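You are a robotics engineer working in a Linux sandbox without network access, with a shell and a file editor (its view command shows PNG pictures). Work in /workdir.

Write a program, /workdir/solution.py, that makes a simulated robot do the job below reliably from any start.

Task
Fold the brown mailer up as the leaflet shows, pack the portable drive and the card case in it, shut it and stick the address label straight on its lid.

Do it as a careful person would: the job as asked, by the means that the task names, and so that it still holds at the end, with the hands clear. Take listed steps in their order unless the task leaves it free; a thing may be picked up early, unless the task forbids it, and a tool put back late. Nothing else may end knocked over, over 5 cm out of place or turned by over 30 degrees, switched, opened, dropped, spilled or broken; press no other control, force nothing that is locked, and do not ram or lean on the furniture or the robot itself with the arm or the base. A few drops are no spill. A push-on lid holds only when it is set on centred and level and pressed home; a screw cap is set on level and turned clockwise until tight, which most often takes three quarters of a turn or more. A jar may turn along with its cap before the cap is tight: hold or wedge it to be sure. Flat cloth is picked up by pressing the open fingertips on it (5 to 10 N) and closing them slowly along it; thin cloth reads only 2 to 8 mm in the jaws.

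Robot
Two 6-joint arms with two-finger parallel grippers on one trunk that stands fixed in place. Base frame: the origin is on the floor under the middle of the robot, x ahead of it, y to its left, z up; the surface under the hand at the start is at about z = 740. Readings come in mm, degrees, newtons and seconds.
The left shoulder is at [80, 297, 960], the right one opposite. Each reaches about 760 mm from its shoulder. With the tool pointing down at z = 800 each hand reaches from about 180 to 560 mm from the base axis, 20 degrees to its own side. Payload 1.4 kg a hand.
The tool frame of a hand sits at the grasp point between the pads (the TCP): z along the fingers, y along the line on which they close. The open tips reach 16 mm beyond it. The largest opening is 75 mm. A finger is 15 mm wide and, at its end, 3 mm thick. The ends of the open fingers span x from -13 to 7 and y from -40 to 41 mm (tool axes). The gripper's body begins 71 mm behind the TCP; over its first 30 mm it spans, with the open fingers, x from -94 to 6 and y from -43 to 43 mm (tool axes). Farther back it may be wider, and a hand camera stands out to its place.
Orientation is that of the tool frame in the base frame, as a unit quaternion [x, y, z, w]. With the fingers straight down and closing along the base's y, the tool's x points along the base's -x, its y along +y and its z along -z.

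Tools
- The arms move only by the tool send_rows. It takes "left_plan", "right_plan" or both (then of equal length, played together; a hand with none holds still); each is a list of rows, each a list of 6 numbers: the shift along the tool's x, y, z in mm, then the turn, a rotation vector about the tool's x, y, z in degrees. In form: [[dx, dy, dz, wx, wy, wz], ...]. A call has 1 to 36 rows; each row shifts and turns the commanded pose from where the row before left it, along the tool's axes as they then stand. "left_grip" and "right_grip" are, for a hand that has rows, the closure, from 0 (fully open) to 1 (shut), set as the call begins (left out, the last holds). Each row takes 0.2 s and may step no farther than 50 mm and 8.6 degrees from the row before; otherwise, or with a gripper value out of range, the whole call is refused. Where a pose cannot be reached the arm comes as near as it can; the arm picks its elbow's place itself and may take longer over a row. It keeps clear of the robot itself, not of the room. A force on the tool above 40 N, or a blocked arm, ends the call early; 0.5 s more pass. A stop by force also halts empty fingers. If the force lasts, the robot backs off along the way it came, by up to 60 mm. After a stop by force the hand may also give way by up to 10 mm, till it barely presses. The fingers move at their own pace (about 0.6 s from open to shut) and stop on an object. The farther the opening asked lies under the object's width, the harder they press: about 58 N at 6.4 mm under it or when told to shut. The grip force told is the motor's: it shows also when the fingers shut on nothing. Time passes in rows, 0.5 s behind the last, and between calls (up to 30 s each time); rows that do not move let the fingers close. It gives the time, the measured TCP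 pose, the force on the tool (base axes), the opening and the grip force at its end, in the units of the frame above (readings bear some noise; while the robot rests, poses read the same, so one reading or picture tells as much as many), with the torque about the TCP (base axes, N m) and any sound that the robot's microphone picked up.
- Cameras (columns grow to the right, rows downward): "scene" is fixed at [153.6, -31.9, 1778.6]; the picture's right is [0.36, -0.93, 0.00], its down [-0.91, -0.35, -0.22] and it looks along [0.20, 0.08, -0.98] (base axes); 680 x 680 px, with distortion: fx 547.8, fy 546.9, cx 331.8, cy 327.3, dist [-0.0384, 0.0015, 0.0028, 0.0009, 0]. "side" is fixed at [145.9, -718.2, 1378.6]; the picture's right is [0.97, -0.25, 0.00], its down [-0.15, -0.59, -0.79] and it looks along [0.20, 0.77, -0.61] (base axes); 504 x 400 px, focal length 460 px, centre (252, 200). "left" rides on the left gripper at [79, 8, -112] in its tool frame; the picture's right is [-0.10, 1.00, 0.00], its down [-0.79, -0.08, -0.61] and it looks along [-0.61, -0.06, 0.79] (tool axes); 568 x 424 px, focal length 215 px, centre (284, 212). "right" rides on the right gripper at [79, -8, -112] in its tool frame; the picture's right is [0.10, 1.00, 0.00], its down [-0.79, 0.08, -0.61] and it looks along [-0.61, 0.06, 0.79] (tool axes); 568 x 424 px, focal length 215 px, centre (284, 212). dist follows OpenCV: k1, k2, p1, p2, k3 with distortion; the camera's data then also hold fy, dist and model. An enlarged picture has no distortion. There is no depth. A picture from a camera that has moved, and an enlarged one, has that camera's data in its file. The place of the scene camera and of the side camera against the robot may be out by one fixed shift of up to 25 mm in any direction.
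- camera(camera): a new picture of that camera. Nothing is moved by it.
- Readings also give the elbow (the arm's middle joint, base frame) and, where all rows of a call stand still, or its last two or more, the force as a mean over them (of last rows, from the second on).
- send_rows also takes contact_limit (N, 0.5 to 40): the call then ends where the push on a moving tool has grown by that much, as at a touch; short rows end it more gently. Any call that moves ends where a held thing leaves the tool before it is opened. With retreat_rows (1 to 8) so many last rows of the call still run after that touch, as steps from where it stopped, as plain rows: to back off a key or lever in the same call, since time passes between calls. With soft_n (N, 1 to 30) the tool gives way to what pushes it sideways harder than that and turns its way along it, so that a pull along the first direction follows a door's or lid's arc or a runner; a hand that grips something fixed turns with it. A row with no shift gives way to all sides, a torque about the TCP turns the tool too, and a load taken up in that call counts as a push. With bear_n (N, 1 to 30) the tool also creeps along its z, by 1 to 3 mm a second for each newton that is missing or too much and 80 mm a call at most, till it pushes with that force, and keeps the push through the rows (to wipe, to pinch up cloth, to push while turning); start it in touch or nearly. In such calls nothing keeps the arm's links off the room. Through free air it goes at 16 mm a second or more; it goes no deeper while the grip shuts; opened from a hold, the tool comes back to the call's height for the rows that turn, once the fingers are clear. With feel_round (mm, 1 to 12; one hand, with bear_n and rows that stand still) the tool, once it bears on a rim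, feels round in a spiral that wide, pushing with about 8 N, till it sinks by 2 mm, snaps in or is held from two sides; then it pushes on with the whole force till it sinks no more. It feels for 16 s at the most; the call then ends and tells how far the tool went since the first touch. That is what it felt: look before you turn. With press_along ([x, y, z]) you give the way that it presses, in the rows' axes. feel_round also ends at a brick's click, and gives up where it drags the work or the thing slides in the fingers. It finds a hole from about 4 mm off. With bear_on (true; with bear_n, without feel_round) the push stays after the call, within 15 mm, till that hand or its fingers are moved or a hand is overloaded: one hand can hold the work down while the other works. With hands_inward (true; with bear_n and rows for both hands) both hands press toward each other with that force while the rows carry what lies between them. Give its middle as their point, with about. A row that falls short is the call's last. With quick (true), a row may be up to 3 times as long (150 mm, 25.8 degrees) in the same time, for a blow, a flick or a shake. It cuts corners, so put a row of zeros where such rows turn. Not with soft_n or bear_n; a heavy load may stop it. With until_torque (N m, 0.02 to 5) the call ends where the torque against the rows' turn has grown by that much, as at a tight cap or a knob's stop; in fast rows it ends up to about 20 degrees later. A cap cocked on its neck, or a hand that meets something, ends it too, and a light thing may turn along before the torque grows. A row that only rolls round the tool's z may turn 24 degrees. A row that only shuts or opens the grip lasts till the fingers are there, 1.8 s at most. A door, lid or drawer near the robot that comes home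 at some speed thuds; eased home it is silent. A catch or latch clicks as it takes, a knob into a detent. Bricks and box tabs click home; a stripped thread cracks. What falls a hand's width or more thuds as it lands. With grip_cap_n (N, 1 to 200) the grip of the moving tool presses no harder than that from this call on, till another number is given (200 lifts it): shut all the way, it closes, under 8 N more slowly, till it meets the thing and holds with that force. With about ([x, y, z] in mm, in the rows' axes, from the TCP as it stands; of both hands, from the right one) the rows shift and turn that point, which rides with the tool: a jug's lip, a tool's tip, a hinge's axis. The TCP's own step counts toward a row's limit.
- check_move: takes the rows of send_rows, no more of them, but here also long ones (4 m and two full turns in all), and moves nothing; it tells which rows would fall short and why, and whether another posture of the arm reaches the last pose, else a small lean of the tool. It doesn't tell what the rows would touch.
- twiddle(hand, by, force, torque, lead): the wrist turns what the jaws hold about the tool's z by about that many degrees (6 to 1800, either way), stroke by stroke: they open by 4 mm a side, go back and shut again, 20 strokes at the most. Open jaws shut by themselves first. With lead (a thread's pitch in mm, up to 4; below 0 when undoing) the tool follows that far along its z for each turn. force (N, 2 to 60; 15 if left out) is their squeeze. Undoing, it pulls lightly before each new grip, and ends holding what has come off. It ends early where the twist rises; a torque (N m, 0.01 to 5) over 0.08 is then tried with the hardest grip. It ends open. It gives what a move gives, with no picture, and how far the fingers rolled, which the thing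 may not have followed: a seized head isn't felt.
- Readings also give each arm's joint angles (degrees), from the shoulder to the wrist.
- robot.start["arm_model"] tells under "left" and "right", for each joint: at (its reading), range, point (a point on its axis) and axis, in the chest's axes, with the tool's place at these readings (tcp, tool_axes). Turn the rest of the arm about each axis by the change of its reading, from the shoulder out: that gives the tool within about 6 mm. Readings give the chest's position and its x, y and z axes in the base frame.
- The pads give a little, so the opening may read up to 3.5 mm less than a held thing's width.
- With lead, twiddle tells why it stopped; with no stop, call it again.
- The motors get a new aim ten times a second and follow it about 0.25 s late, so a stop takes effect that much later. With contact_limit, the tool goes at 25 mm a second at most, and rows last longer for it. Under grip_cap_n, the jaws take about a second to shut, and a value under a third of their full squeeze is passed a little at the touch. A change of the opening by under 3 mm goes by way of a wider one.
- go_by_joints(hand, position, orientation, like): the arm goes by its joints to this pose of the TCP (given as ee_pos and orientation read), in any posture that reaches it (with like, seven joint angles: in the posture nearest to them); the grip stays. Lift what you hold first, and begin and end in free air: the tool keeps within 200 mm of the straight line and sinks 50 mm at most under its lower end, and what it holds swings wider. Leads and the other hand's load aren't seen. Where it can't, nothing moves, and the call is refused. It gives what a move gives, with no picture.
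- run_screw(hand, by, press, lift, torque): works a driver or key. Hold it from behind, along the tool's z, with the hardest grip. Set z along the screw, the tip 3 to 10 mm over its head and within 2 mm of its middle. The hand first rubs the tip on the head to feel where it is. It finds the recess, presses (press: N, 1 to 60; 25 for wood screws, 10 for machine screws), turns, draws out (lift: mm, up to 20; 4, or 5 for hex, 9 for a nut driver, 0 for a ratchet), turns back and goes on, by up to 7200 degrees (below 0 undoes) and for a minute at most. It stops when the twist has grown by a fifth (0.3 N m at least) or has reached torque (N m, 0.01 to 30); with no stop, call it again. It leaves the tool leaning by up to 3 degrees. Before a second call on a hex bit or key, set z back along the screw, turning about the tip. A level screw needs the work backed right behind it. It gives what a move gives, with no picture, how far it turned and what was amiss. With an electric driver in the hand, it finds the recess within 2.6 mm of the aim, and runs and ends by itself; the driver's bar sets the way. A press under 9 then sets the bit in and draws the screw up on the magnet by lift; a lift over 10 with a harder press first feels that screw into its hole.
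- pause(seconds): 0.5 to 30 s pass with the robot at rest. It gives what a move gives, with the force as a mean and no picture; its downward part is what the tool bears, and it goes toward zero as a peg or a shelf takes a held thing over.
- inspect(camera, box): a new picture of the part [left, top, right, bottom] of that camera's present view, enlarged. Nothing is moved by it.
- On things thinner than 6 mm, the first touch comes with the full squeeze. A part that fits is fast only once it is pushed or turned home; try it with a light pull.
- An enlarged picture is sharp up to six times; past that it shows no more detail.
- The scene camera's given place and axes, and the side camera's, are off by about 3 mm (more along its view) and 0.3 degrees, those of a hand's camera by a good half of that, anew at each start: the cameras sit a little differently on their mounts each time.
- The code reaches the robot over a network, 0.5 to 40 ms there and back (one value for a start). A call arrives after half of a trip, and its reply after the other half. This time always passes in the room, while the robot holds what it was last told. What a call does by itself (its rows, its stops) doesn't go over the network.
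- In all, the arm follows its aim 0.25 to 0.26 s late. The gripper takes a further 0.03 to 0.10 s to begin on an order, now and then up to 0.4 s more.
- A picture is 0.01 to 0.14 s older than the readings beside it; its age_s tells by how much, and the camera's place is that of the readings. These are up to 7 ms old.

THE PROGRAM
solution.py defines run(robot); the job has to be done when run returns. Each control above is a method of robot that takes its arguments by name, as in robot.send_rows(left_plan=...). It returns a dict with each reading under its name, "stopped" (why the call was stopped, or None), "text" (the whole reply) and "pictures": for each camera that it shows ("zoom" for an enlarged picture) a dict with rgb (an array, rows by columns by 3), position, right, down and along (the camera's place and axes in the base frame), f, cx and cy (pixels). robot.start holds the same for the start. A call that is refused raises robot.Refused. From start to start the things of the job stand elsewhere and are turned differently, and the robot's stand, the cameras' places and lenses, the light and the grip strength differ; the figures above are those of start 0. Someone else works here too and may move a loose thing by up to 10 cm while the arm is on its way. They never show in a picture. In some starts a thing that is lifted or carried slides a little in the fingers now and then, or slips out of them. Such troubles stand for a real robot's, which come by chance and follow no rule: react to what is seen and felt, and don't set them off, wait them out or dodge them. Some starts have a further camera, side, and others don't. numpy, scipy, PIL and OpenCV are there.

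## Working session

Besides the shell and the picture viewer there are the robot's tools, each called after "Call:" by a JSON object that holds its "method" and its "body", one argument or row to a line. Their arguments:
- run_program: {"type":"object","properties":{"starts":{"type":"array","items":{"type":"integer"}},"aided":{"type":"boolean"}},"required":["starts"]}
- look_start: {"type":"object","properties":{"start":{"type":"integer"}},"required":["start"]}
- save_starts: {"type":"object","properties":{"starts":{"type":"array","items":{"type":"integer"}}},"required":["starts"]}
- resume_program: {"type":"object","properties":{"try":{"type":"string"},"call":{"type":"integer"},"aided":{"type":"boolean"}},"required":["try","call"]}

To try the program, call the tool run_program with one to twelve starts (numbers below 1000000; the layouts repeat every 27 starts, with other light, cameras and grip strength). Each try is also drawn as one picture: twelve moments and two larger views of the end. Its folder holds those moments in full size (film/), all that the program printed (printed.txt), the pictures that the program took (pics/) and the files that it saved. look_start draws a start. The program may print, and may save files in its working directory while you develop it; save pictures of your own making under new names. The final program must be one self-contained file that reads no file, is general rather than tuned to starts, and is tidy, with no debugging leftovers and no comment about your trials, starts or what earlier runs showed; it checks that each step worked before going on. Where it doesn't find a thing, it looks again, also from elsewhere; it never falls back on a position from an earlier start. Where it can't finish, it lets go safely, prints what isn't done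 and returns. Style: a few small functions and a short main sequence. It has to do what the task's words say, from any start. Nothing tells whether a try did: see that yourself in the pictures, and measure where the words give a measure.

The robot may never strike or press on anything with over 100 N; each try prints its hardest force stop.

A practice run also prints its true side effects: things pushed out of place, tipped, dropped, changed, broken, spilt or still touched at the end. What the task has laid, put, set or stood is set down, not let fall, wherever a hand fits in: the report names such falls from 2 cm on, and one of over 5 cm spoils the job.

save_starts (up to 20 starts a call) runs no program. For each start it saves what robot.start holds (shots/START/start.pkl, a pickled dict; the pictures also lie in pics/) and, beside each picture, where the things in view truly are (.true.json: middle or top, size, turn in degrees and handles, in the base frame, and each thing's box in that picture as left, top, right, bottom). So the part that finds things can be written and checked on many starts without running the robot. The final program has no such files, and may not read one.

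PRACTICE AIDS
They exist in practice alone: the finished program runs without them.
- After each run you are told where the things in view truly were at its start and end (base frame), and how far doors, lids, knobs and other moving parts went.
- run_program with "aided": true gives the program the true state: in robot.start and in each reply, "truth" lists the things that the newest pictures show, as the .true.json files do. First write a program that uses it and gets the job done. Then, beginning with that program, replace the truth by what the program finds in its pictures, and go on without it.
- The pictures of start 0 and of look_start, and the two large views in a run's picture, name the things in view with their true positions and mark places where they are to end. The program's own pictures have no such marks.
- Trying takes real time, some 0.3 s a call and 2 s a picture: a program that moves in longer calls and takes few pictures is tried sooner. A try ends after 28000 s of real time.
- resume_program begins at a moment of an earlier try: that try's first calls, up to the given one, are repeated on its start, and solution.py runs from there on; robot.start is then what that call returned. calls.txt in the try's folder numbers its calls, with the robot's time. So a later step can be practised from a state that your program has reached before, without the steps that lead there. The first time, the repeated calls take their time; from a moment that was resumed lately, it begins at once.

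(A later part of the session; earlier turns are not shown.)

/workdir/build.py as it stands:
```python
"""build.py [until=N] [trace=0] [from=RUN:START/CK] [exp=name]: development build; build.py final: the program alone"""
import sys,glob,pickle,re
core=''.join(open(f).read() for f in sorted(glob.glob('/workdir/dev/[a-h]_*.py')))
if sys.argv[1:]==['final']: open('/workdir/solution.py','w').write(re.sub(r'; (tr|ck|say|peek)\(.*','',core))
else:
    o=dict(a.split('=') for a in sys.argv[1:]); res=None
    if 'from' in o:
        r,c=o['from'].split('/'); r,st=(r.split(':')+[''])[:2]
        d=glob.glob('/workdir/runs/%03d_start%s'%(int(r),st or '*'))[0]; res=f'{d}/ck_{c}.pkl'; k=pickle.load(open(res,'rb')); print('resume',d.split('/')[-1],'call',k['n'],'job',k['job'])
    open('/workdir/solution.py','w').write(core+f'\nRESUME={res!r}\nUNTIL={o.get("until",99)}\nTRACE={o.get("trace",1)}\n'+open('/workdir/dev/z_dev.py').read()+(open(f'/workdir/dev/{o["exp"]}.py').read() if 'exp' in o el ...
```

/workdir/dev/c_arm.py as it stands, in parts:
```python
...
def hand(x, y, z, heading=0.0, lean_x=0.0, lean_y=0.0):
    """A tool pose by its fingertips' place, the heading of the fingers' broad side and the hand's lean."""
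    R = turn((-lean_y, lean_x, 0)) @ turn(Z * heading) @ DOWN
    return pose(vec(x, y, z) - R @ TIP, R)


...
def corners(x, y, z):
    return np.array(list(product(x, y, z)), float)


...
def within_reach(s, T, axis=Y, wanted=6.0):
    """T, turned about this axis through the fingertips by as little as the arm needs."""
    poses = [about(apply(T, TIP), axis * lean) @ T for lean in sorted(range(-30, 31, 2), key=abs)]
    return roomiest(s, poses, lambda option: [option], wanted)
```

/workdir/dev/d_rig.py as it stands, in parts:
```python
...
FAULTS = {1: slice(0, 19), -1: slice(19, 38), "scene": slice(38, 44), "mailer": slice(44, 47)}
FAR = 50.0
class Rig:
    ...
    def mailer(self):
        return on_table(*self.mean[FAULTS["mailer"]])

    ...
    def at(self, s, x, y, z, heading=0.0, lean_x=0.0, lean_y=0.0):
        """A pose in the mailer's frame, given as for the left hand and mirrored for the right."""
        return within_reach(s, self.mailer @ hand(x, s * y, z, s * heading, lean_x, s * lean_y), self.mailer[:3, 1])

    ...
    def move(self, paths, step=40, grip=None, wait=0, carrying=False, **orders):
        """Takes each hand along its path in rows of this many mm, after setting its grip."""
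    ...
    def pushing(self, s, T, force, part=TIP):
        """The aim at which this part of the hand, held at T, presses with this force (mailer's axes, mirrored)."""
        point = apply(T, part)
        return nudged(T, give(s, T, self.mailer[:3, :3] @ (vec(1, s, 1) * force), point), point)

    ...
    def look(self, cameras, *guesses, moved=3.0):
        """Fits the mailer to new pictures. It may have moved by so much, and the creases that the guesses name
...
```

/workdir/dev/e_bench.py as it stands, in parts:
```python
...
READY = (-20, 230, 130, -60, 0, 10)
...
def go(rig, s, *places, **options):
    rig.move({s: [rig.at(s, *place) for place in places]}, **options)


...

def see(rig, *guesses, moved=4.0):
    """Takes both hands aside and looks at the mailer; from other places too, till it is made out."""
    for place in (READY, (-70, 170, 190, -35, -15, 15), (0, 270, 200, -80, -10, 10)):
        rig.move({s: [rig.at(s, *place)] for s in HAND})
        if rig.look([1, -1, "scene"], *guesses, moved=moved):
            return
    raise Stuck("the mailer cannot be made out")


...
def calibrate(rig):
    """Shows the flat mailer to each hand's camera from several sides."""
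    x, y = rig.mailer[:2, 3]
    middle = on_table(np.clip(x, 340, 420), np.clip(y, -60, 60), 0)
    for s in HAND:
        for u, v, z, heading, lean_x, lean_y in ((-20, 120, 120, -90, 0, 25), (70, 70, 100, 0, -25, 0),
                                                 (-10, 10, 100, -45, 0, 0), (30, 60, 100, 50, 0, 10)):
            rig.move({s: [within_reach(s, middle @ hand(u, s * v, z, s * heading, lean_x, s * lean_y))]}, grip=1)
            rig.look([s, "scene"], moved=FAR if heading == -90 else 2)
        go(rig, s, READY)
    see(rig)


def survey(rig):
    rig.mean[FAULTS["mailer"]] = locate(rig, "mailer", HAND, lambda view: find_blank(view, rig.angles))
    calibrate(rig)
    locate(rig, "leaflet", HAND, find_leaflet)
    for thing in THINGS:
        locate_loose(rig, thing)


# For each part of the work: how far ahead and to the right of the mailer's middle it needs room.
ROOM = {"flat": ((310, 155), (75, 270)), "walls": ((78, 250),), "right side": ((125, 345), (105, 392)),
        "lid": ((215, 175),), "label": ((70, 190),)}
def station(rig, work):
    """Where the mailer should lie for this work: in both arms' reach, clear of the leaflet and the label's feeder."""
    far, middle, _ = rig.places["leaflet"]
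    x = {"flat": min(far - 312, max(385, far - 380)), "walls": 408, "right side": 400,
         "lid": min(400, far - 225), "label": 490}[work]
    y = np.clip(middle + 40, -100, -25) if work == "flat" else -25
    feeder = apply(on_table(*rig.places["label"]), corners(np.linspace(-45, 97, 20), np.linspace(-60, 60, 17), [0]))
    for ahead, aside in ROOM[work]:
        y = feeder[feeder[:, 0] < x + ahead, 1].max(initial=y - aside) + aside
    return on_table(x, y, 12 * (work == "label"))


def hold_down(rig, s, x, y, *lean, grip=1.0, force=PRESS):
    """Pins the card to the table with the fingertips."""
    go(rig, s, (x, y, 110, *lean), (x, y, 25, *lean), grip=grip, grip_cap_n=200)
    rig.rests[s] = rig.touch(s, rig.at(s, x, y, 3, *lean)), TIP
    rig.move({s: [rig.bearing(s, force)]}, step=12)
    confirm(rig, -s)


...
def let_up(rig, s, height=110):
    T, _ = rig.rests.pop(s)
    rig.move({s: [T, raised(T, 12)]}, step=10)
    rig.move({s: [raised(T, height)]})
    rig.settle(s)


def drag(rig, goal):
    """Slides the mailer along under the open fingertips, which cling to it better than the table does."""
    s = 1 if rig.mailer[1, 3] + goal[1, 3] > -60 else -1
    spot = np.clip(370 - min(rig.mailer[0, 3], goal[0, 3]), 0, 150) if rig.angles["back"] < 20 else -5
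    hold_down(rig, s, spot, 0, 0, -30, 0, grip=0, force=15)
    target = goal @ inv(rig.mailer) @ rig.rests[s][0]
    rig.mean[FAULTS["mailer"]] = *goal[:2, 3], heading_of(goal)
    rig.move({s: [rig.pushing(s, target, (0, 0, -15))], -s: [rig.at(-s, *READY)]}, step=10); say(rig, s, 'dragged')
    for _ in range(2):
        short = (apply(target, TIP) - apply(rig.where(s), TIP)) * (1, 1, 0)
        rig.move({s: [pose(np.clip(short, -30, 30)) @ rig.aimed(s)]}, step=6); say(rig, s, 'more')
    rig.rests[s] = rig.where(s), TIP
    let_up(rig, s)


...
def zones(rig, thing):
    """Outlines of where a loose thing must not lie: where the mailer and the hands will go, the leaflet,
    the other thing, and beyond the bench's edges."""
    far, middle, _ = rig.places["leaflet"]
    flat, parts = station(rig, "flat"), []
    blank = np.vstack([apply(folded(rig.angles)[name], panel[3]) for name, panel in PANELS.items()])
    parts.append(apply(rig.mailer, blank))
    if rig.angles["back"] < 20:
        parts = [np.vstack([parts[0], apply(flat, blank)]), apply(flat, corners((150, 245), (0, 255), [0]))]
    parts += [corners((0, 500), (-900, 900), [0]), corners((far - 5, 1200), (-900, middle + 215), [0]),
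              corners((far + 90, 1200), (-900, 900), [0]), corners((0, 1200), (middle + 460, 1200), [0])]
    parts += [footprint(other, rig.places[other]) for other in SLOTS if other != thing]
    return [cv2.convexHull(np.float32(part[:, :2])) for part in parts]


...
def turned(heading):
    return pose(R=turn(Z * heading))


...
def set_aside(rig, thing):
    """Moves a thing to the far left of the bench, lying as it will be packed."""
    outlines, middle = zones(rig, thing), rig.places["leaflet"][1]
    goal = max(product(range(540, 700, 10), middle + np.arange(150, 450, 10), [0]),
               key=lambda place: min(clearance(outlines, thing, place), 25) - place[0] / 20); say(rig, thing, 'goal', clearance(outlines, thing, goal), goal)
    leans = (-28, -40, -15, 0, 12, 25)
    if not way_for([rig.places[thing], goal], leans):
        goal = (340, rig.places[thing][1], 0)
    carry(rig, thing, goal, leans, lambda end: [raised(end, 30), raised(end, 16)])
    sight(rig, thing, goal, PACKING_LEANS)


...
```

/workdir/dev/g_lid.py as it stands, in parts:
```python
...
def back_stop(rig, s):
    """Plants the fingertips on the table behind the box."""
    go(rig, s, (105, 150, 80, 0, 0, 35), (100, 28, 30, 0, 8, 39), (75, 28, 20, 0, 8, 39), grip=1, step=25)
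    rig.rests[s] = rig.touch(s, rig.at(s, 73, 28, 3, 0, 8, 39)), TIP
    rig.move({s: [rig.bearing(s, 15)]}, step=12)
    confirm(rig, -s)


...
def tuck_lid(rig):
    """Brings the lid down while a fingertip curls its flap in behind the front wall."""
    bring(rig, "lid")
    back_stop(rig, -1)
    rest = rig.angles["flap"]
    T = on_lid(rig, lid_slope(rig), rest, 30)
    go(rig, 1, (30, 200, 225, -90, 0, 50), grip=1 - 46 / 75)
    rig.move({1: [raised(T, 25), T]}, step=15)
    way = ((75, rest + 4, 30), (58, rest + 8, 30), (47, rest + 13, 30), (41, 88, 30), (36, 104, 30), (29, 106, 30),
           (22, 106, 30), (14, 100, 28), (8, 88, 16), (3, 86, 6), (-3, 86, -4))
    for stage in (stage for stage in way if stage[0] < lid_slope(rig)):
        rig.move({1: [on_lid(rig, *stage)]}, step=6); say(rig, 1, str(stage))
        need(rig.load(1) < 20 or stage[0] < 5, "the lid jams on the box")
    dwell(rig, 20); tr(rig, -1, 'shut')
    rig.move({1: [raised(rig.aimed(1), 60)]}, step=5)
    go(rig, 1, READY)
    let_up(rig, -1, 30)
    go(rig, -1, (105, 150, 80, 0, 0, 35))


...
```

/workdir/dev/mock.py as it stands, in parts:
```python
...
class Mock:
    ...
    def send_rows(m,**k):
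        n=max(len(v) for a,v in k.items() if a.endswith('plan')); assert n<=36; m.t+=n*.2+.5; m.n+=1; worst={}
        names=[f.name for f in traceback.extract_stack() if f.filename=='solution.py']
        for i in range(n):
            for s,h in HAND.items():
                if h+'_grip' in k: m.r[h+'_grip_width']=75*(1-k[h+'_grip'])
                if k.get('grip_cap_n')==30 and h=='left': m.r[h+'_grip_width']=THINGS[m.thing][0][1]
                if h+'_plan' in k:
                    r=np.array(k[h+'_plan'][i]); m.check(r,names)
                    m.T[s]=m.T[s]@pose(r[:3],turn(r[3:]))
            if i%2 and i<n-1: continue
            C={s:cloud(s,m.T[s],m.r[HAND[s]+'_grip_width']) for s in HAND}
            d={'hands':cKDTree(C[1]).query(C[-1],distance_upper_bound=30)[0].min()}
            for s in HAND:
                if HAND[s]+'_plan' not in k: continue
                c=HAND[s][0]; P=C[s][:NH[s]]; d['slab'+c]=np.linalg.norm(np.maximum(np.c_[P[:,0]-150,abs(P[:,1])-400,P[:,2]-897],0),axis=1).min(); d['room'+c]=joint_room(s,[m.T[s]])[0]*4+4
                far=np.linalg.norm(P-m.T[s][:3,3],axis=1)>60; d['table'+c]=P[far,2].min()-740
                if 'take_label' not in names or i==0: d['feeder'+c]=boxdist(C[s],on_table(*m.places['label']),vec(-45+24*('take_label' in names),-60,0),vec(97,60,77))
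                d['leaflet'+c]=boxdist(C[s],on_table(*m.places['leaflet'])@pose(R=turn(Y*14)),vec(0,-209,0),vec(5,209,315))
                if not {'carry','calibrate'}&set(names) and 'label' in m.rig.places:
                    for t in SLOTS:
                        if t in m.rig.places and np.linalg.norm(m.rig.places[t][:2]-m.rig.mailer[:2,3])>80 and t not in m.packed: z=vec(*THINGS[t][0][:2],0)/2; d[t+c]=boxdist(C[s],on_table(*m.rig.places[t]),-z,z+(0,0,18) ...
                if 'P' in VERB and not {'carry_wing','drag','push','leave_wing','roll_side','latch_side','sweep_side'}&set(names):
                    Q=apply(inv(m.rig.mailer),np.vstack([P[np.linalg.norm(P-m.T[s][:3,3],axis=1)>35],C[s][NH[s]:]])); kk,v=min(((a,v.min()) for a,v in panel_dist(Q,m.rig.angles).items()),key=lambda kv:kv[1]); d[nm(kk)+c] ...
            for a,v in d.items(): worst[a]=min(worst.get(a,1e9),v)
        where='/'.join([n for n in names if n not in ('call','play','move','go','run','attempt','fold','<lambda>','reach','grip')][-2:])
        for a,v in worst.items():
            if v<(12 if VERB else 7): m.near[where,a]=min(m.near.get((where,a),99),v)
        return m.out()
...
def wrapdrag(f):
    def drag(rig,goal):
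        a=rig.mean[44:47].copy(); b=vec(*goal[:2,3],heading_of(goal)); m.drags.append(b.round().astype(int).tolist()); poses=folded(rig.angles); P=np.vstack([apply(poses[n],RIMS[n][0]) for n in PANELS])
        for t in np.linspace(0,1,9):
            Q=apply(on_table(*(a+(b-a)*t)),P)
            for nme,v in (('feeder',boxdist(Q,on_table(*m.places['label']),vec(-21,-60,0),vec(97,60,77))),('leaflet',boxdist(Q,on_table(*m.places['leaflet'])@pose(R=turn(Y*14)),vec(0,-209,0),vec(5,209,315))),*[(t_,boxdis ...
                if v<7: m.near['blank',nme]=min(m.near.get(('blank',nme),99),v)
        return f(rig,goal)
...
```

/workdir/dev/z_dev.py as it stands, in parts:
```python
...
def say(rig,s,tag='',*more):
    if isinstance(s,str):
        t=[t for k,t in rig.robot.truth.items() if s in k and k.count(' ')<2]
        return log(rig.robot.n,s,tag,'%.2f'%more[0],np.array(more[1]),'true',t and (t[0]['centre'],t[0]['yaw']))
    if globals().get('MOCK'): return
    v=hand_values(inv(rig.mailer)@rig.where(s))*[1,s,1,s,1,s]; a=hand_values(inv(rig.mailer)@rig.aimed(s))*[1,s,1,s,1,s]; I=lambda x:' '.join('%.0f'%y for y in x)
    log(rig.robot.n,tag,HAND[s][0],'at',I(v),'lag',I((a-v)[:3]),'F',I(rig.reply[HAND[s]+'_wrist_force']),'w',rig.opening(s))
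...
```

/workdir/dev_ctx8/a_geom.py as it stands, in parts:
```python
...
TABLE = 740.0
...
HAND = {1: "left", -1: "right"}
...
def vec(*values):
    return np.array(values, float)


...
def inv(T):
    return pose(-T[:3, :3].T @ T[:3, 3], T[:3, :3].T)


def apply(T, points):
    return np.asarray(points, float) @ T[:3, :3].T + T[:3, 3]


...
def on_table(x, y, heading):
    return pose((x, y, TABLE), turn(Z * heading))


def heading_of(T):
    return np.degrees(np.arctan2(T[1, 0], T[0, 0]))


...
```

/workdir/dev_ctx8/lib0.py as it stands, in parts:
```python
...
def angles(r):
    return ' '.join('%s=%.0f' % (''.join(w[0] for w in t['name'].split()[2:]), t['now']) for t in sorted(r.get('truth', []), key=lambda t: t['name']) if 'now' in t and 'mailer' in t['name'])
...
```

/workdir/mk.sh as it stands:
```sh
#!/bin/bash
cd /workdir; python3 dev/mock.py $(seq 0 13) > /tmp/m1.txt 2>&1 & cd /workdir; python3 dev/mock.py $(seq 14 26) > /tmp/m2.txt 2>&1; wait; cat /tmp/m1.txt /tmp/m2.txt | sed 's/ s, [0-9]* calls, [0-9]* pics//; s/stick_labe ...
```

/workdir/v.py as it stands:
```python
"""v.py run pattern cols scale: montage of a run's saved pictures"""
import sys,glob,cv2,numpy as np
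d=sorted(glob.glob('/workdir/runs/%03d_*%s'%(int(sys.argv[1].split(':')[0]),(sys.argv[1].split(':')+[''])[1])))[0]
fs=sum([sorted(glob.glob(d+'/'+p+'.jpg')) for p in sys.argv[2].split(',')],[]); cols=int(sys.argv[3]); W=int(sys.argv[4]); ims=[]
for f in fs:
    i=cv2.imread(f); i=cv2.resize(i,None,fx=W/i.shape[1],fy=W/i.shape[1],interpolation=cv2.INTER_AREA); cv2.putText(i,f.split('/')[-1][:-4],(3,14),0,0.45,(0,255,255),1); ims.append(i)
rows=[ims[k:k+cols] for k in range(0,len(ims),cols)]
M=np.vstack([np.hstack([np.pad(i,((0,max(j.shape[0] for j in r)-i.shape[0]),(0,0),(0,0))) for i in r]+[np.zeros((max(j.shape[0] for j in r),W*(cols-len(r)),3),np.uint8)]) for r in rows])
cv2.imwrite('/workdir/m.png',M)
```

```bash
cd /workdir; python3 - <<'E'
p='/workdir/dev/e_bench.py'; s=open(p).read()
def rep(a,b):
    global s
    assert a in s,a
    s=s.replace(a,b)
rep('''def see(rig, *guesses''','''def aside(rig, s, place=READY):
    """A pose beside the mailer, however that is turned."""
    u, v, z, heading, lean_x, lean_y = place
    x, y = rig.mailer[:2, 3]
    return within_reach(s, hand(max(x, 350) + u, y + s * v, TABLE + z, s * heading, lean_x, s * lean_y))


def see(rig, *guesses''')
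rep("rig.move({s: [rig.at(s, *place)] for s in HAND})","rig.move({s: [aside(rig, s, place)] for s in HAND})")
old=s[s.index("    x, y = rig.mailer[:2, 3]\n    middle = on_table(np.clip"):s.index("def survey")]
rep(old,'''    for s in HAND:
        rig.move({-s: [aside(rig, -s, (-20, 330, 170, -60, 0, 10))], s: [aside(rig, s)]}, grip=1)
        for i, place in enumerate(((-20, 120, 120, -90, 0, 25), (70, 70, 100, 0, -25, 0),
                                   (-10, 10, 100, -45, 0, 0), (30, 60, 100, 50, 0, 10))):
            rig.move({s: [aside(rig, s, place)]})
            rig.look([s, "scene"], moved=2 if i else FAR)
    see(rig)


''')
rep('"walls": ((78, 250),)','"walls": ((85, 262),)')
rep("far - 225","far - 238")
rep('''def drag(rig, goal):''','''def halfway(start, goal):
    """A place on the mailer's way that keeps it off the label's feeder."""
    return on_table(min(start[0, 3], goal[0, 3]), max(start[1, 3], goal[1, 3]), (heading_of(start) + heading_of(goal)) / 2)


def drag(rig, goal):''')
old=s[s.index("    spot = np.clip(370"):s.index("    for _ in range(2):\n        short = (apply(target")]
rep(old,'''    nearest = min(rig.mailer[0, 3], goal[0, 3])
    spot = np.clip(380 - nearest, 0, 150) if rig.angles["back"] < 20 else -5
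    lean = np.interp(nearest + spot, (290, 360), (0, -30)) if rig.angles["back"] < 60 else -30
    hold_down(rig, s, spot, 0, 0, lean, 0, grip=0, force=15)
    via, target = (T @ inv(rig.mailer) @ rig.rests[s][0] for T in (halfway(rig.mailer, goal), goal))
    rig.mean[FAULTS["mailer"]] = *goal[:2, 3], heading_of(goal)
    rig.move({s: [rig.pushing(s, T, (0, 0, -15)) for T in (via, target)], -s: [aside(rig, -s)]}, step=10); say(rig, s, 'dragged')
''')
rep('''        parts = [np.vstack([parts[0], apply(flat, blank)]), apply(flat, corners((150, 245), (0, 255), [0]))]
''','''        parts = [np.vstack([apply(T, blank) for T in (rig.mailer, halfway(rig.mailer, flat), flat)]),
                 apply(flat, corners((150, 245), (0, 255), [0]))]
''')
rep("corners((far - 5, 1200), (-900, middle + 215), [0])","corners((far - 20, 1200), (-900, middle + 255), [0])")
rep('''    goal = max(product(range(540, 700, 10), middle + np.arange(150, 450, 10), [0]),
               key=lambda''','''    places = [(x, y, 0) for x in range(540, 700, 10) for y in middle + np.arange(150, 450, 10) if np.hypot(x - 60, y - 300) < 620]
    goal = max(places, key=lambda''')
open(p,'w').write(s)
p='/workdir/dev/g_lid.py'; s=open(p).read()
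rep("(105, 150, 80, 0, 0, 35), (100, 28, 30, 0, 8, 39), (75, 28, 20, 0, 8, 39)","(85, 160, 70, 0, 0, 35), (88, 28, 25, 0, 4, 39), (75, 28, 20, 0, 7, 39)")
rep("rig.at(s, 73, 28, 3, 0, 8, 39)","rig.at(s, 73, 28, 3, 0, 7, 39)")
rep('''    let_up(rig, -1, 30)
    go(rig, -1, (105, 150, 80, 0, 0, 35))''','''    let_up(rig, -1, 20)
    go(rig, -1, (88, 28, 25, 0, 4, 39), (85, 160, 70, 0, 0, 35))''')
open(p,'w').write(s)
p='/workdir/dev/mock.py'; s=open(p).read()
rep("Q=apply(on_table(*(a+(b-a)*t)),P)","H=halfway(rig.mailer,goal); h=vec(*H[:2,3],heading_of(H)); Q=apply(on_table(*(a+(h-a)*2*t if t<.5 else h+(b-h)*(2*t-1))),P)")
rep("for t in np.linspace(0,1,9):","for t in np.linspace(0.1,1,10):")
open(p,'w').write(s)
E
python3 build.py; ./mk.sh | grep -B1 -v "^start" | grep -v "^--"
```

```text
start 4: 1007 ['c 570,268 c32', 'd 670,328 c20'] [[367, -42, 0], [408, -24, 0], [400, 110, 0], [408, -24, 0]]
    blank: leaflet 0; 
start 7: 1019 ['c 570,253 c32', 'd 560,323 c13'] [[283, -57, 0], [408, -25, 0], [400, 49, 0], [408, -25, 0], [357, -25, 0]]
    put_in/carry: slabl 4; bend_flap/pin_load: slabr 6; crimp_wing/pin_load: slabr 6; 
start 11: 973 ['d 580,262 c28', 'c 560,332 c17'] [[385, -48, 0], [408, -25, 0]]
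    blank: leaflet 1; 
start 17: 1017 ['c 570,214 c32', 'd 670,274 c20', 'd 670,274 c20'] [[367, -96, 0], [408, -25, 0], [400, 22, 0], [408, -25, 0]]
    blank: leaflet 0; 
start 18: 1023 ['d 580,259 c28', 'c 560,329 c17'] [[328, -51, 0], [408, 34, 0], [400, 164, 0], [408, 34, 0], [400, -25, 0]]
    blank: feeder 3; 
start 22: 999 ['c 570,226 c32', 'd 560,296 c13', 'd 560,296 c13'] [[322, -84, 0], [408, -25, 0], [396, -25, 0]]
    blank: leaflet 6; 
```

Call:
{"method": "run_program", "body": {
  "starts": [10,0,7],
  "aided": true
}}

```text
start 10: the program ran to its end; ended at 57 s after 50 calls; force stops 0; side effects: none; picture: runs/077_start10/film.png
truly, at the start (base frame, mm): brown mailer middle [397.0, -44.0, 741.0], turned -90.0 degrees; portable drive middle [362.0, 283.0, 749.0], turned -15.0 degrees; brown mailer inside top [401.0, -44.0, 743.0], turned -90.0 degrees; card case middle [584.0, 210.0, 748.0], turned 147.0 degrees; address label middle [527.0, -394.0, 815.0], turned -88.0 degrees; brown mailer right front ear middle [304.0, -166.0, 741.0], turned to -0.0 degrees (shut 90.0, open 0.0); brown mailer front wall middle [304.0, -44.0, 741.0], turned to 0.0 degrees (shut 90.0, open 0.0); brown mailer right outer wall middle [396.0, -174.0, 741.0], turned to 0.0 degrees (shut 90.0, open 0.0); brown mailer right wall top middle [396.0, -209.0, 741.0], turned to 0.0 degrees (shut 90.0, open 0.0); brown mailer right inner wall middle [395.0, -243.0, 741.0], turned to 0.0 degrees (shut 90.0, open 0.0); brown mailer right back ear middle [488.0, -167.0, 741.0], turned to 0.0 degrees (shut 90.0, open 0.0); brown mailer back wall middle [490.0, -45.0, 741.0], turned to -0.0 degrees (shut 90.0, open 0.0); brown mailer left front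 ear middle [306.0, 79.0, 741.0], turned to -0.0 degrees (shut 90.0, open 0.0); brown mailer left outer wall middle [397.0, 86.0, 741.0], turned to 0.0 degrees (shut 90.0, open 0.0); brown mailer left wall top middle [397.0, 121.0, 741.0], turned to 0.0 degrees (shut 90.0, open 0.0); brown mailer right lid wing middle [581.0, -156.0, 741.0], turned to 0.0 degrees (shut 90.0, open 0.0)
truly, at the end (base frame, mm): brown mailer middle [397.0, -44.0, 741.0], turned -90.0 degrees; portable drive middle [362.0, 283.0, 749.0], turned -15.0 degrees; brown mailer inside top [401.0, -44.0, 743.0], turned -90.0 degrees; card case middle [584.0, 210.0, 748.0], turned 147.0 degrees; address label middle [527.0, -394.0, 815.0], turned -88.0 degrees; brown mailer left front ear middle [306.0, 79.0, 741.0], turned to -0.0 degrees (shut 90.0, open 0.0); brown mailer left inner wall middle [398.0, 155.0, 741.0], turned to 0.0 degrees (shut 90.0, open 0.0); brown mailer left wall top middle [397.0, 121.0, 741.0], turned to 0.0 degrees (shut 90.0, open 0.0); brown mailer left outer wall middle [397.0, 86.0, 741.0], turned to 0.0 degrees (shut 90.0, open 0.0); brown mailer right inner wall middle [395.0, -243.0, 741.0], turned to 0.0 degrees (shut 90.0, open 0.0); brown mailer left back ear middle [489.0, 78.0, 741.0], turned to 0.0 degrees (shut 90.0, open 0.0); brown mailer front wall middle [304.0, -44.0, 741.0], turned to 0.0 degrees (shut 90.0, open 0.0); purple receipt tray middle [385.0, -580.0, 757.0], turned 0.0 degrees; brown mailer right wall top middle [396.0, -209.0, 741.0], turned to 0.0 degrees (shut 90.0, open 0.0); brown mailer right front ear middle [304.0, -166.0, 741.0], turned to -0.0 degrees (shut 90.0, open 0.0); brown mailer right outer wall middle [396.0, -174.0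, 741.0], turned to 0.0 degrees (shut 90.0, open 0.0)
truly, parts that move: brown mailer right front ear turns from 90 (shut) to 0 (open) degrees: -0 at the start, -0 to -0 on the way, -0 at the end; brown mailer front wall turns from 90 (shut) to 0 (open) degrees: 0 at the start, 0 to 0 on the way, 0 at the end; brown mailer right outer wall turns from 90 (shut) to 0 (open) degrees: 0 at the start, 0 to 0 on the way, 0 at the end; brown mailer right wall top turns from 90 (shut) to 0 (open) degrees: 0 at the start, 0 to 0 on the way, 0 at the end; brown mailer right inner wall turns from 90 (shut) to 0 (open) degrees: 0 at the start, 0 to 0 on the way, 0 at the end; brown mailer right back ear turns from 90 (shut) to 0 (open) degrees: 0 at the start, 0 to 0 on the way, 0 at the end; brown mailer back wall turns from 90 (shut) to 0 (open) degrees: -0 at the start, -0 to -0 on the way, -0 at the end; brown mailer left front ear turns from 90 (shut) to 0 (open) degrees: -0 at the start, -0 to -0 on the way, -0 at the end
survey: the card case is nowhere to be seen
Not done: finding the things call 50

start 0: the program ran to its end; ended at 1605 s after 1570 calls; force stops 0; side effects: none; picture: runs/077_start0/film.png
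truly, at the start (base frame, mm): brown mailer middle [272.0, 53.0, 741.0], turned -111.0 degrees; portable drive middle [406.0, 312.0, 749.0], turned -96.0 degrees; brown mailer inside top [276.0, 51.0, 743.0], turned -111.0 degrees; card case middle [206.0, 290.0, 748.0], turned -143.0 degrees; address label middle [452.0, -295.0, 815.0], turned -113.0 degrees; brown mailer right back ear middle [314.0, -94.0, 741.0], turned to 0.0 degrees (shut 90.0, open 0.0); brown mailer left inner wall middle [343.0, 239.0, 741.0], turned to 0.0 degrees (shut 90.0, open 0.0); brown mailer left wall top middle [331.0, 207.0, 741.0], turned to 0.0 degrees (shut 90.0, open 0.0); brown mailer left outer wall middle [319.0, 174.0, 741.0], turned to 0.0 degrees (shut 90.0, open 0.0); brown mailer right lid wing middle [406.0, -117.0, 741.0], turned to 0.0 degrees (shut 90.0, open 0.0); brown mailer left front ear middle [230.0, 200.0, 741.0], turned to -0.0 degrees (shut 90.0, open 0.0); brown mailer right outer wall middle [226.0, -69.0, 741.0], turned to 0.0 degrees (shut 90.0, open 0.0); brown mailer back wall middle [359.0, 19.0, 741.0], turned to -0.0 degrees (shut 90.0, open 0.0); brown mailer right wall top middle [213.0, -101.0, 741.0], turned to 0.0 degrees (shut 90.0, open 0.0); brown mailer lid middle [445.0, -13.0, 741.0], turned to -0.0 degrees (shut 90.0, open 0.0); brown mailer right inner wall middle [201.0, -133.0, 741.0], turned to 0.0 degrees (shut 90.0, open 0.0)
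truly, at the end (base frame, mm): brown mailer middle [334.0, -18.0, 742.0], turned -94.0 degrees; portable drive middle [581.0, 284.0, 749.0], turned 180.0 degrees; brown mailer inside top [338.0, -18.0, 743.0], turned -94.0 degrees; card case middle [574.0, 367.0, 748.0], turned 179.0 degrees; address label middle [452.0, -295.0, 815.0], turned -113.0 degrees; brown mailer left inner wall middle [348.0, 181.0, 742.0], turned to -0.0 degrees (shut 90.0, open 0.0); brown mailer left wall top middle [346.0, 147.0, 742.0], turned to 0.0 degrees (shut 90.0, open 0.0); brown mailer left outer wall middle [343.0, 112.0, 742.0], turned to 0.1 degrees (shut 90.0, open 0.0); brown mailer right inner wall middle [320.0, -217.0, 742.0], turned to -0.0 degrees (shut 90.0, open 0.0); brown mailer right wall top middle [323.0, -182.0, 742.0], turned to 0.0 degrees (shut 90.0, open 0.0); brown mailer left front ear middle [251.0, 111.0, 742.0], turned to 0.0 degrees (shut 90.0, open 0.0); brown mailer left back ear middle [434.0, 98.0, 742.0], turned to 0.2 degrees (shut 90.0, open 0.0); brown mailer right outer wall middle [325.0, -148.0, 742.0], turned to 0.0 degrees (shut 90.0, open 0.0); label feeder middle [487.0, -310.0, 777.0], turned -113.0 degrees; brown mailer right back ear middle [417.0, -146.0, 742.0], turned to 0.3 degrees (shut 90.0, open 0.0); brown mailer right front ear middle [234.0, -134.0, 742.0], turned to 0.2 degrees (shut 90.0, open 0.0)
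truly, parts that move: brown mailer right back ear turns from 90 (shut) to 0 (open) degrees: 0 at the start, 0 to 0.3 on the way, 0.3 at the end; brown mailer left inner wall turns from 90 (shut) to 0 (open) degrees: 0 at the start, 0 to 0 on the way, -0 at the end; brown mailer left wall top turns from 90 (shut) to 0 (open) degrees: 0 at the start, 0 to 0 on the way, 0 at the end; brown mailer left outer wall turns from 90 (shut) to 0 (open) degrees: 0 at the start, 0 to 0.4 on the way, 0.1 at the end; brown mailer right lid wing turns from 90 (shut) to 0 (open) degrees: 0 at the start, 0 to 0.4 on the way, 0.3 at the end; brown mailer left front ear turns from 90 (shut) to 0 (open) degrees: -0 at the start, -0 to -0 on the way, 0 at the end; brown mailer right outer wall turns from 90 (shut) to 0 (open) degrees: 0 at the start, 0 to 0.2 on the way, 0 at the end; brown mailer back wall turns from 90 (shut) to 0 (open) degrees: -0 at the start, -0.1 to 0.1 on the way, -0 at the end
lift_wing: the mailer cannot be slid to where there is room
lift_wing: the mailer cannot be slid to where there is room
lift_wing: the mailer cannot be slid to where there is room
lift_wing: the mailer cannot be slid to where there is room
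tip_front: a crease of the mailer (('wing', 1)) springs back
lift_wing: the mailer cannot be slid to where there is room
lift_wing: the mailer cannot be slid to where there is room
lift_wing: the mailer cannot be slid to where there is room
lift_wing: the mailer cannot be slid to where there is room
tip_front: a crease of the mailer (('wing', 1)) springs back
lift_wing: the mailer cannot be slid to where there is room
lift_wing: the mailer cannot be slid to where there is room
tip_front: a crease of the mailer (('wing', 1)) springs back
tip_front: a crease of the mailer (('wing', 1)) springs back
raise_walls: a crease of the mailer (front) springs back
Not done: raising the front and back walls call 1570

start 7: the program ran to its end; ended at 1258 s after 1256 calls; force stops 3, the hardest at 40 N; side effects: none; picture: runs/077_start7/film.png
truly, at the start (base frame, mm): brown mailer middle [273.0, -30.0, 741.0], turned -56.0 degrees; portable drive middle [301.0, 253.0, 749.0], turned -35.0 degrees; brown mailer inside top [277.0, -28.0, 743.0], turned -56.0 degrees; card case middle [461.0, 330.0, 748.0], turned -52.0 degrees; address label middle [419.0, -412.0, 815.0], turned -104.0 degrees; brown mailer left lid wing middle [367.0, 165.0, 741.0], turned to 0.0 degrees (shut 90.0, open 0.0); brown mailer right outer wall middle [345.0, -138.0, 741.0], turned to 0.0 degrees (shut 90.0, open 0.0); brown mailer right wall top middle [364.0, -167.0, 741.0], turned to 0.0 degrees (shut 90.0, open 0.0); brown mailer left back ear middle [282.0, 123.0, 741.0], turned to 0.0 degrees (shut 90.0, open 0.0); brown mailer right back ear middle [417.0, -81.0, 741.0], turned to 0.0 degrees (shut 90.0, open 0.0); brown mailer right front ear middle [265.0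, -183.0, 741.0], turned to -0.0 degrees (shut 90.0, open 0.0); brown mailer back wall middle [351.0, 22.0, 741.0], turned to -0.0 degrees (shut 90.0, open 0.0); brown mailer right inner wall middle [383.0, -196.0, 741.0], turned to 0.0 degrees (shut 90.0, open 0.0); brown mailer front wall middle [196.0, -81.0, 741.0], turned to 0.0 degrees (shut 90.0, open 0.0); brown mailer lid middle [427.0, 72.0, 741.0], turned to -0.0 degrees (shut 90.0, open 0.0); brown mailer tuck flap middle [500.0, 121.0, 741.0], turned to -0.0 degrees (shut 90.0, open 0.0)
truly, at the end (base frame, mm): brown mailer middle [294.0, -68.0, 742.0], turned -68.0 degrees; portable drive middle [575.0, 331.0, 749.0], turned 0.0 degrees; brown mailer inside top [298.0, -67.0, 743.0], turned -68.0 degrees; card case middle [588.0, 262.0, 748.0], turned -1.0 degrees; address label middle [419.0, -412.0, 815.0], turned -104.0 degrees; brown mailer right inner wall middle [369.0, -253.0, 742.0], turned to -0.1 degrees (shut 90.0, open 0.0); brown mailer right wall top middle [356.0, -221.0, 742.0], turned to -0.1 degrees (shut 90.0, open 0.0); brown mailer left back ear middle [333.0, 79.0, 742.0], turned to 0.3 degrees (shut 90.0, open 0.0); brown mailer left lid wing middle [425.0, 104.0, 742.0], turned to 0.3 degrees (shut 90.0, open 0.0); brown mailer right outer wall middle [343.0, -189.0, 742.0], turned to 0.1 degrees (shut 90.0, open 0.0); brown mailer right front ear middle [255.0, -216.0, 742.0], turned to 0.0 degrees (shut 90.0, open 0.0); label feeder middle [456.0, -421.0, 777.0], turned -104.0 degrees; brown mailer left inner wall middle [220.0, 116.0, 742.0], turned to -0.0 degrees (shut 90.0, open 0.0); brown mailer left wall top middle [232.0, 84.0, 742.0], turned to -0.0 degrees (shut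 90.0, open 0.0); brown mailer left outer wall middle [246.0, 52.0, 742.0], turned to 0.0 degrees (shut 90.0, open 0.0); brown mailer right back ear middle [425.0, -147.0, 742.0], turned to 0.2 degrees (shut 90.0, open 0.0)
truly, parts that move: brown mailer left lid wing turns from 90 (shut) to 0 (open) degrees: 0 at the start, 0 to 0.3 on the way, 0.3 at the end; brown mailer right outer wall turns from 90 (shut) to 0 (open) degrees: 0 at the start, 0 to 0.5 on the way, 0.1 at the end; brown mailer right wall top turns from 90 (shut) to 0 (open) degrees: 0 at the start, -0.1 to 0 on the way, -0.1 at the end; brown mailer left back ear turns from 90 (shut) to 0 (open) degrees: 0 at the start, 0 to 0.3 on the way, 0.3 at the end; brown mailer right back ear turns from 90 (shut) to 0 (open) degrees: 0 at the start, 0 to 0.2 on the way, 0.2 at the end; brown mailer right front ear turns from 90 (shut) to 0 (open) degrees: -0 at the start, -0 to -0 on the way, 0 at the end; brown mailer back wall turns from 90 (shut) to 0 (open) degrees: -0 at the start, -0 to 0.2 on the way, 0 at the end; brown mailer right inner wall turns from 90 (shut) to 0 (open) degrees: 0 at the start, -0.1 to 0 on the way, -0.1 at the end
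drag: stopped in row 3 (right hand): the force on the tool passed its limit at 40 N (the readings are from after the stop); the commanded pose is now the measured one
drag: stopped in row 3 (right hand): the force on the tool passed its limit at 40 N (the readings are from after the stop); the commanded pose is now the measured one
drag: stopped in row 2 (right hand): the force on the tool passed its limit at 40 N (the readings are from after the stop); the commanded pose is now the measured one
lift_wing: the mailer cannot be slid to where there is room
lift_wing: the mailer cannot be slid to where there is room
lift_wing: the mailer cannot be slid to where there is room
lift_wing: the mailer cannot be slid to where there is room
tip_front: a crease of the mailer (('wing', 1)) springs back
lift_wing: the mailer cannot be slid to where there is room
lift_wing: the mailer cannot be slid to where there is room
lift_wing: the mailer cannot be slid to where there is room
lift_wing: the mailer cannot be slid to where there is room
tip_front: a crease of the mailer (('wing', 1)) springs back
lift_wing: the mailer cannot be slid to where there is room
lift_wing: the mailer cannot be slid to where there is room
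lift_wing: the mailer cannot be slid to where there is room
lift_wing: the mailer cannot be slid to where there is room
tip_front: a crease of the mailer (('wing', 1)) springs back
lift_wing: the mailer cannot be slid to where there is room
lift_wing: the mailer cannot be slid to where there is room
lift_wing: the mailer cannot be slid to where there is room
lift_wing: the mailer cannot be slid to where there is room
tip_front: a crease of the mailer (('wing', 1)) springs back
raise_walls: a crease of the mailer (front) springs back
Not done: raising the front and back walls call 1256
```

```bash
cd /workdir; cat runs/077_start10/log.txt | cut -c1-170 | head -50; echo; cut -c1-170 runs/077_start0/log.txt | head -75
```

```text
== 0 finding the things 0 t=0 real 0 cpu 0
2 mailer 1 0.69 [394.  -44.   -2.5] true ([397.0, -44.0, 741.0], -90.0)
6 look survey/calibrate q0.97 box 387 -44 -0 err -10 -0 -0  
9 look survey/calibrate q0.98 box 388 -42 -0 err -9 2 -0  
12 look survey/calibrate q0.98 box 387 -43 -0 err -10 1 -0  
15 look survey/calibrate q0.98 box 388 -42 -0 err -9 2 -0  
19 look survey/calibrate q0.95 box 393 -43 -0 err -4 1 -0  
22 look survey/calibrate q0.98 box 393 -43 -0 err -4 1 -0  
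25 look survey/calibrate q0.98 box 394 -43 -0 err -3 1 -0  
28 look survey/calibrate q0.98 box 394 -44 -0 err -3 0 -0  
32 look survey/calibrate q0.97 box 393 -45 -0 err -4 -1 -0  
34 leaflet 1 0.82 [736. -55.   0.] true []
36 drive 1 0.68 [356.7 286.  -14. ] true ([362.0, 283.0, 749.0], -15.0)
38 card case 1 0.11 [577.4 213.3 -34. ] true ([584.0, 210.0, 748.0], 147.0)
39 card case scene 0.25 [579.3 208.  -34. ] true ([584.0, 210.0, 748.0], 147.0)
41 card case 1 0.54 [577.3 215.3 -33. ] true ([584.0, 210.0, 748.0], 147.0)
42 card case scene 0.26 [579.3 208.  -34. ] true ([584.0, 210.0, 748.0], 147.0)
44 card case 1 0.13 [581.4 212.7 -34. ] true ([584.0, 210.0, 748.0], 147.0)
45 card case scene 0.31 [579.4 208.  -33. ] true ([584.0, 210.0, 748.0], 147.0)
>> survey: the card case is nowhere to be seen
46 stuck  box 393 -45 -0 err -4 -1 -0  
>> Not done: finding the things call 50

== 0 finding the things 0 t=0 real 0 cpu 0
2 mailer 1 0.74 [254.  44. -24.] true ([272.0, 53.0, 741.0], -111.0)
6 look survey/calibrate q0.94 box 272 57 -21 err -0 4 0  
9 look survey/calibrate q0.95 box 273 54 -21 err 1 1 0  
12 look survey/calibrate q0.90 box 275 52 -21 err 3 -1 0  
15 look survey/calibrate q0.94 box 276 52 -21 err 4 -1 0  
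19 look survey/calibrate q0.89 box 274 53 -21 err 2 0 0  
22 look survey/calibrate q0.93 box 274 54 -21 err 2 1 0  
25 look survey/calibrate q0.95 box 274 54 -21 err 2 1 0  
28 look survey/calibrate q0.93 box 274 53 -21 err 2 0 0  
32 look survey/calibrate q0.89 box 274 52 -21 err 2 -1 0  
34 leaflet 1 0.75 [640. -34.   0.] true []
36 drive 1 0.66 [405.3 314.6  84. ] true ([406.0, 312.0, 749.0], -96.0)
38 card case 1 0.74 [207.3 290.6  36. ] true ([206.0, 290.0, 748.0], -143.0)
40 label -1 0.84 [ 448.7 -299.3  -23. ] true ([452.0, -295.0, 815.0], -113.0)
== 1 making room 40 t=47 real 61 cpu 9
40 drive goal 29.00 [580. 286.   0.] true ([406.0, 312.0, 749.0], -96.0)
42 drive 1 0.70 [404.7 310.6  84. ] true ([406.0, 312.0, 749.0], -96.0)
45 gripped l at 30 289 4 105 7 -27 lag 0 -1 1 F -1 -0 -0 w 53.7
54 set l at 203 329 3 21 -26 -10 lag 1 -1 -2 F -0 -0 1 w 61.6
57 drive 1 0.70 [580.7 286.    0. ] true ([581.0, 284.0, 749.0], 180.0)
57 card case goal 30.00 [570. 366.   0.] true ([206.0, 290.0, 748.0], -143.0)
59 card case 1 0.94 [204.  289.3  37. ] true ([206.0, 290.0, 748.0], -143.0)
62 gripped l at -150 197 5 58 13 21 lag 1 -1 0 F -0 0 -0 w 45.4
70 set l at -25 246 5 21 24 10 lag 2 0 -2 F -1 0 0 w 54.2
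73 card case 1 0.63 [334.7 292.6   0. ] true ([335.0, 292.0, 751.0], -180.0)
73 card case goal 30.00 [570. 366.   0.] true ([335.0, 292.0, 751.0], -180.0)
75 card case 1 0.62 [334.7 293.9   0. ] true ([335.0, 292.0, 751.0], -180.0)
78 gripped l at -29 249 5 21 -26 -10 lag -0 -1 0 F 0 -0 -0 w 45.7
88 set l at 167 401 -0 21 -27 -11 lag -2 -3 -2 F -3 -0 3 w 53.2
91 card case 1 0.71 [573.4 368.7   0. ] true ([574.0, 367.0, 748.0], 179.0)
95 look clear_bench q0.89 box 274 52 -21 err 2 -1 0  
== 2 raising the front and back walls 95 t=113 real 144 cpu 11
105 look drag/hold_down q0.88 box 274 52 -21 err 2 -1 0  
106 dragged l at 71 21 -4 -5 -21 -3 lag 15 -10 -11 F -8 9 31 w 73.5
107 more l at 100 -2 -2 -4 -21 -3 lag 15 -8 -13 F -9 9 30 w 73.6
108 more l at 106 -5 -1 -4 -21 -2 lag 15 -3 -14 F -9 5 31 w 73.8
114 look lift_wing/bring q0.98 box 324 1 -18 err 2 -1 -0  
124 look drag/hold_down q0.98 box 324 1 -18 err 1 -1 -0  
125 dragged l at 47 9 0 -2 -28 -1 lag -10 2 -13 F -4 6 24 w 73.8
126 more l at 48 9 -0 -2 -26 -3 lag -2 -7 -13 F -7 8 29 w 73.7
127 more l at 56 -0 1 -2 -26 -3 lag -2 -7 -14 F -6 5 28 w 73.8
133 look lift_wing/bring q0.97 box 331 -9 -17 err 1 -0 -0  
143 look drag/hold_down q0.97 box 332 -10 -17 err 2 0 -0  
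144 dragged l at 55 1 0 -1 -31 0 lag -22 10 -13 F 1 3 13 w 74.2
145 more l at 55 1 1 -0 -31 -0 lag -25 10 -13 F 3 0 13 w 74.2
146 more l at 53 1 0 0 -32 -1 lag -27 9 -13 F 2 3 10 w 74.2
152 look lift_wing/bring q0.97 box 332 -10 -17 err 2 0 0  
162 look drag/hold_down q0.96 box 332 -11 -17 err 1 0 0  
163 dragged l at 58 0 0 -1 -31 0 lag -25 11 -13 F 2 0 8 w 74.2
164 more l at 55 0 1 -0 -32 -0 lag -28 11 -13 F 4 -2 9 w 74.3
165 more l at 53 1 1 -0 -32 -0 lag -30 11 -14 F 4 -1 7 w 74.3
171 look lift_wing/bring q0.98 box 327 -11 -16 err 1 0 0  
>> lift_wing: the mailer cannot be slid to where there is room
172 stuck  box 327 -11 -16 err 1 0 0  
179 look raise_walls/tip_front q0.98 box 327 -11 -16 err 1 0 0  
189 look drag/hold_down q0.98 box 328 -11 -16 err 2 -0 0  
190 dragged l at 49 1 -0 -2 -29 0 lag -15 10 -12 F -2 3 17 w 74.0
191 more l at 50 2 -0 -1 -29 -0 lag -13 9 -13 F -4 4 19 w 73.9
192 more l at 50 2 -0 -1 -28 -1 lag -10 7 -13 F -5 5 23 w 74.2
198 look lift_wing/bring q0.97 box 328 -12 -16 err 2 0 0  
208 look drag/hold_down q0.98 box 328 -12 -16 err 2 0 0  
209 dragged l at 54 0 0 -2 -30 0 lag -21 11 -13 F 0 1 10 w 74.7
210 more l at 53 -0 0 -1 -30 0 lag -21 11 -13 F 0 2 12 w 74.7
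211 more l at 53 -1 0 -1 -31 0 lag -22 12 -13 F 1 2 13 w 74.7
217 look lift_wing/bring q0.98 box 328 -12 -15 err 2 -0 1  
228 look drag/hold_down q0.98 box 329 -13 -15 err 2 0 1  
229 dragged l at 55 -1 0 -2 -30 0 lag -22 12 -13 F 1 0 10 w 74.7
230 more l at 54 -1 0 -1 -31 0 lag -25 14 -13 F 2 0 10 w 74.6
231 more l at 54 -1 0 -1 -32 0 lag -28 15 -14 F 4 -3 12 w 74.6
237 look lift_wing/bring q0.98 box 328 -13 -15 err 2 0 -0  
247 look drag/hold_down q0.98 box 329 -13 -15 err 2 -0 -0  
248 dragged l at 54 -1 1 -1 -31 0 lag -21 12 -13 F 1 1 9 w 74.7
249 more l at 54 -1 1 -1 -31 0 lag -24 13 -13 F 4 -1 10 w 74.7
250 more l at 54 -1 1 -1 -32 0 lag -26 14 -14 F 4 -3 10 w 74.6
```

```bash
cd /workdir; python3 v.py 77:10 'r0038*,r0039*,r0041*' 3 520; grep -n "TXT\|  F " runs/077_start7/log.txt | cut -c1-150 | head; tail -1 runs/077_start0/log.txt; ls -la --time-style=full-iso runs/077_start{0,7,10}/{solution.py,printed.txt}; du -sh runs/077*
```

```text
38:  TXT 114 bring/drag stops so far: 1, the hardest at 40 N
39:  TXT 114 bring/drag stopped in row 3 (right hand): the force on the tool passed its limit at 40 N (the readings are from after the stop); the comm
42:  TXT 116 bring/withdraw stops so far: 1, the hardest at 40 N
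43:  TXT 117 bring/withdraw stops so far: 1, the hardest at 40 N
44:  TXT 118 lift_wing/bring stops so far: 1, the hardest at 40 N
46:  TXT 122 drag/hold_down stops so far: 1, the hardest at 40 N
47:  TXT 123 drag/hold_down stops so far: 1, the hardest at 40 N
48:  TXT 124 drag/hold_down stops so far: 1, the hardest at 40 N
49:  TXT 125 drag/hold_down stops so far: 1, the hardest at 40 N
50:  TXT 126 drag/hold_down stops so far: 1, the hardest at 40 N
>> Not done: raising the front and back walls call 1570
-rw-r--r-- 1 agent agent   954 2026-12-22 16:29:54.892084648 +0000 runs/077_start0/printed.txt
-rw-r--r-- 1 agent agent 75254 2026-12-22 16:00:54.482901260 +0000 runs/077_start0/solution.py
-rw-r--r-- 1 agent agent    81 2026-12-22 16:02:13.107950857 +0000 runs/077_start10/printed.txt
-rw-r--r-- 1 agent agent 75254 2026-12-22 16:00:55.259596051 +0000 runs/077_start10/solution.py
-rw-r--r-- 1 agent agent  1815 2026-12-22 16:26:18.360542126 +0000 runs/077_start7/printed.txt
-rw-r--r-- 1 agent agent 75254 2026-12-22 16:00:55.636138847 +0000 runs/077_start7/solution.py
460M	runs/077_start0
30M	runs/077_start10
458M	runs/077_start7
```

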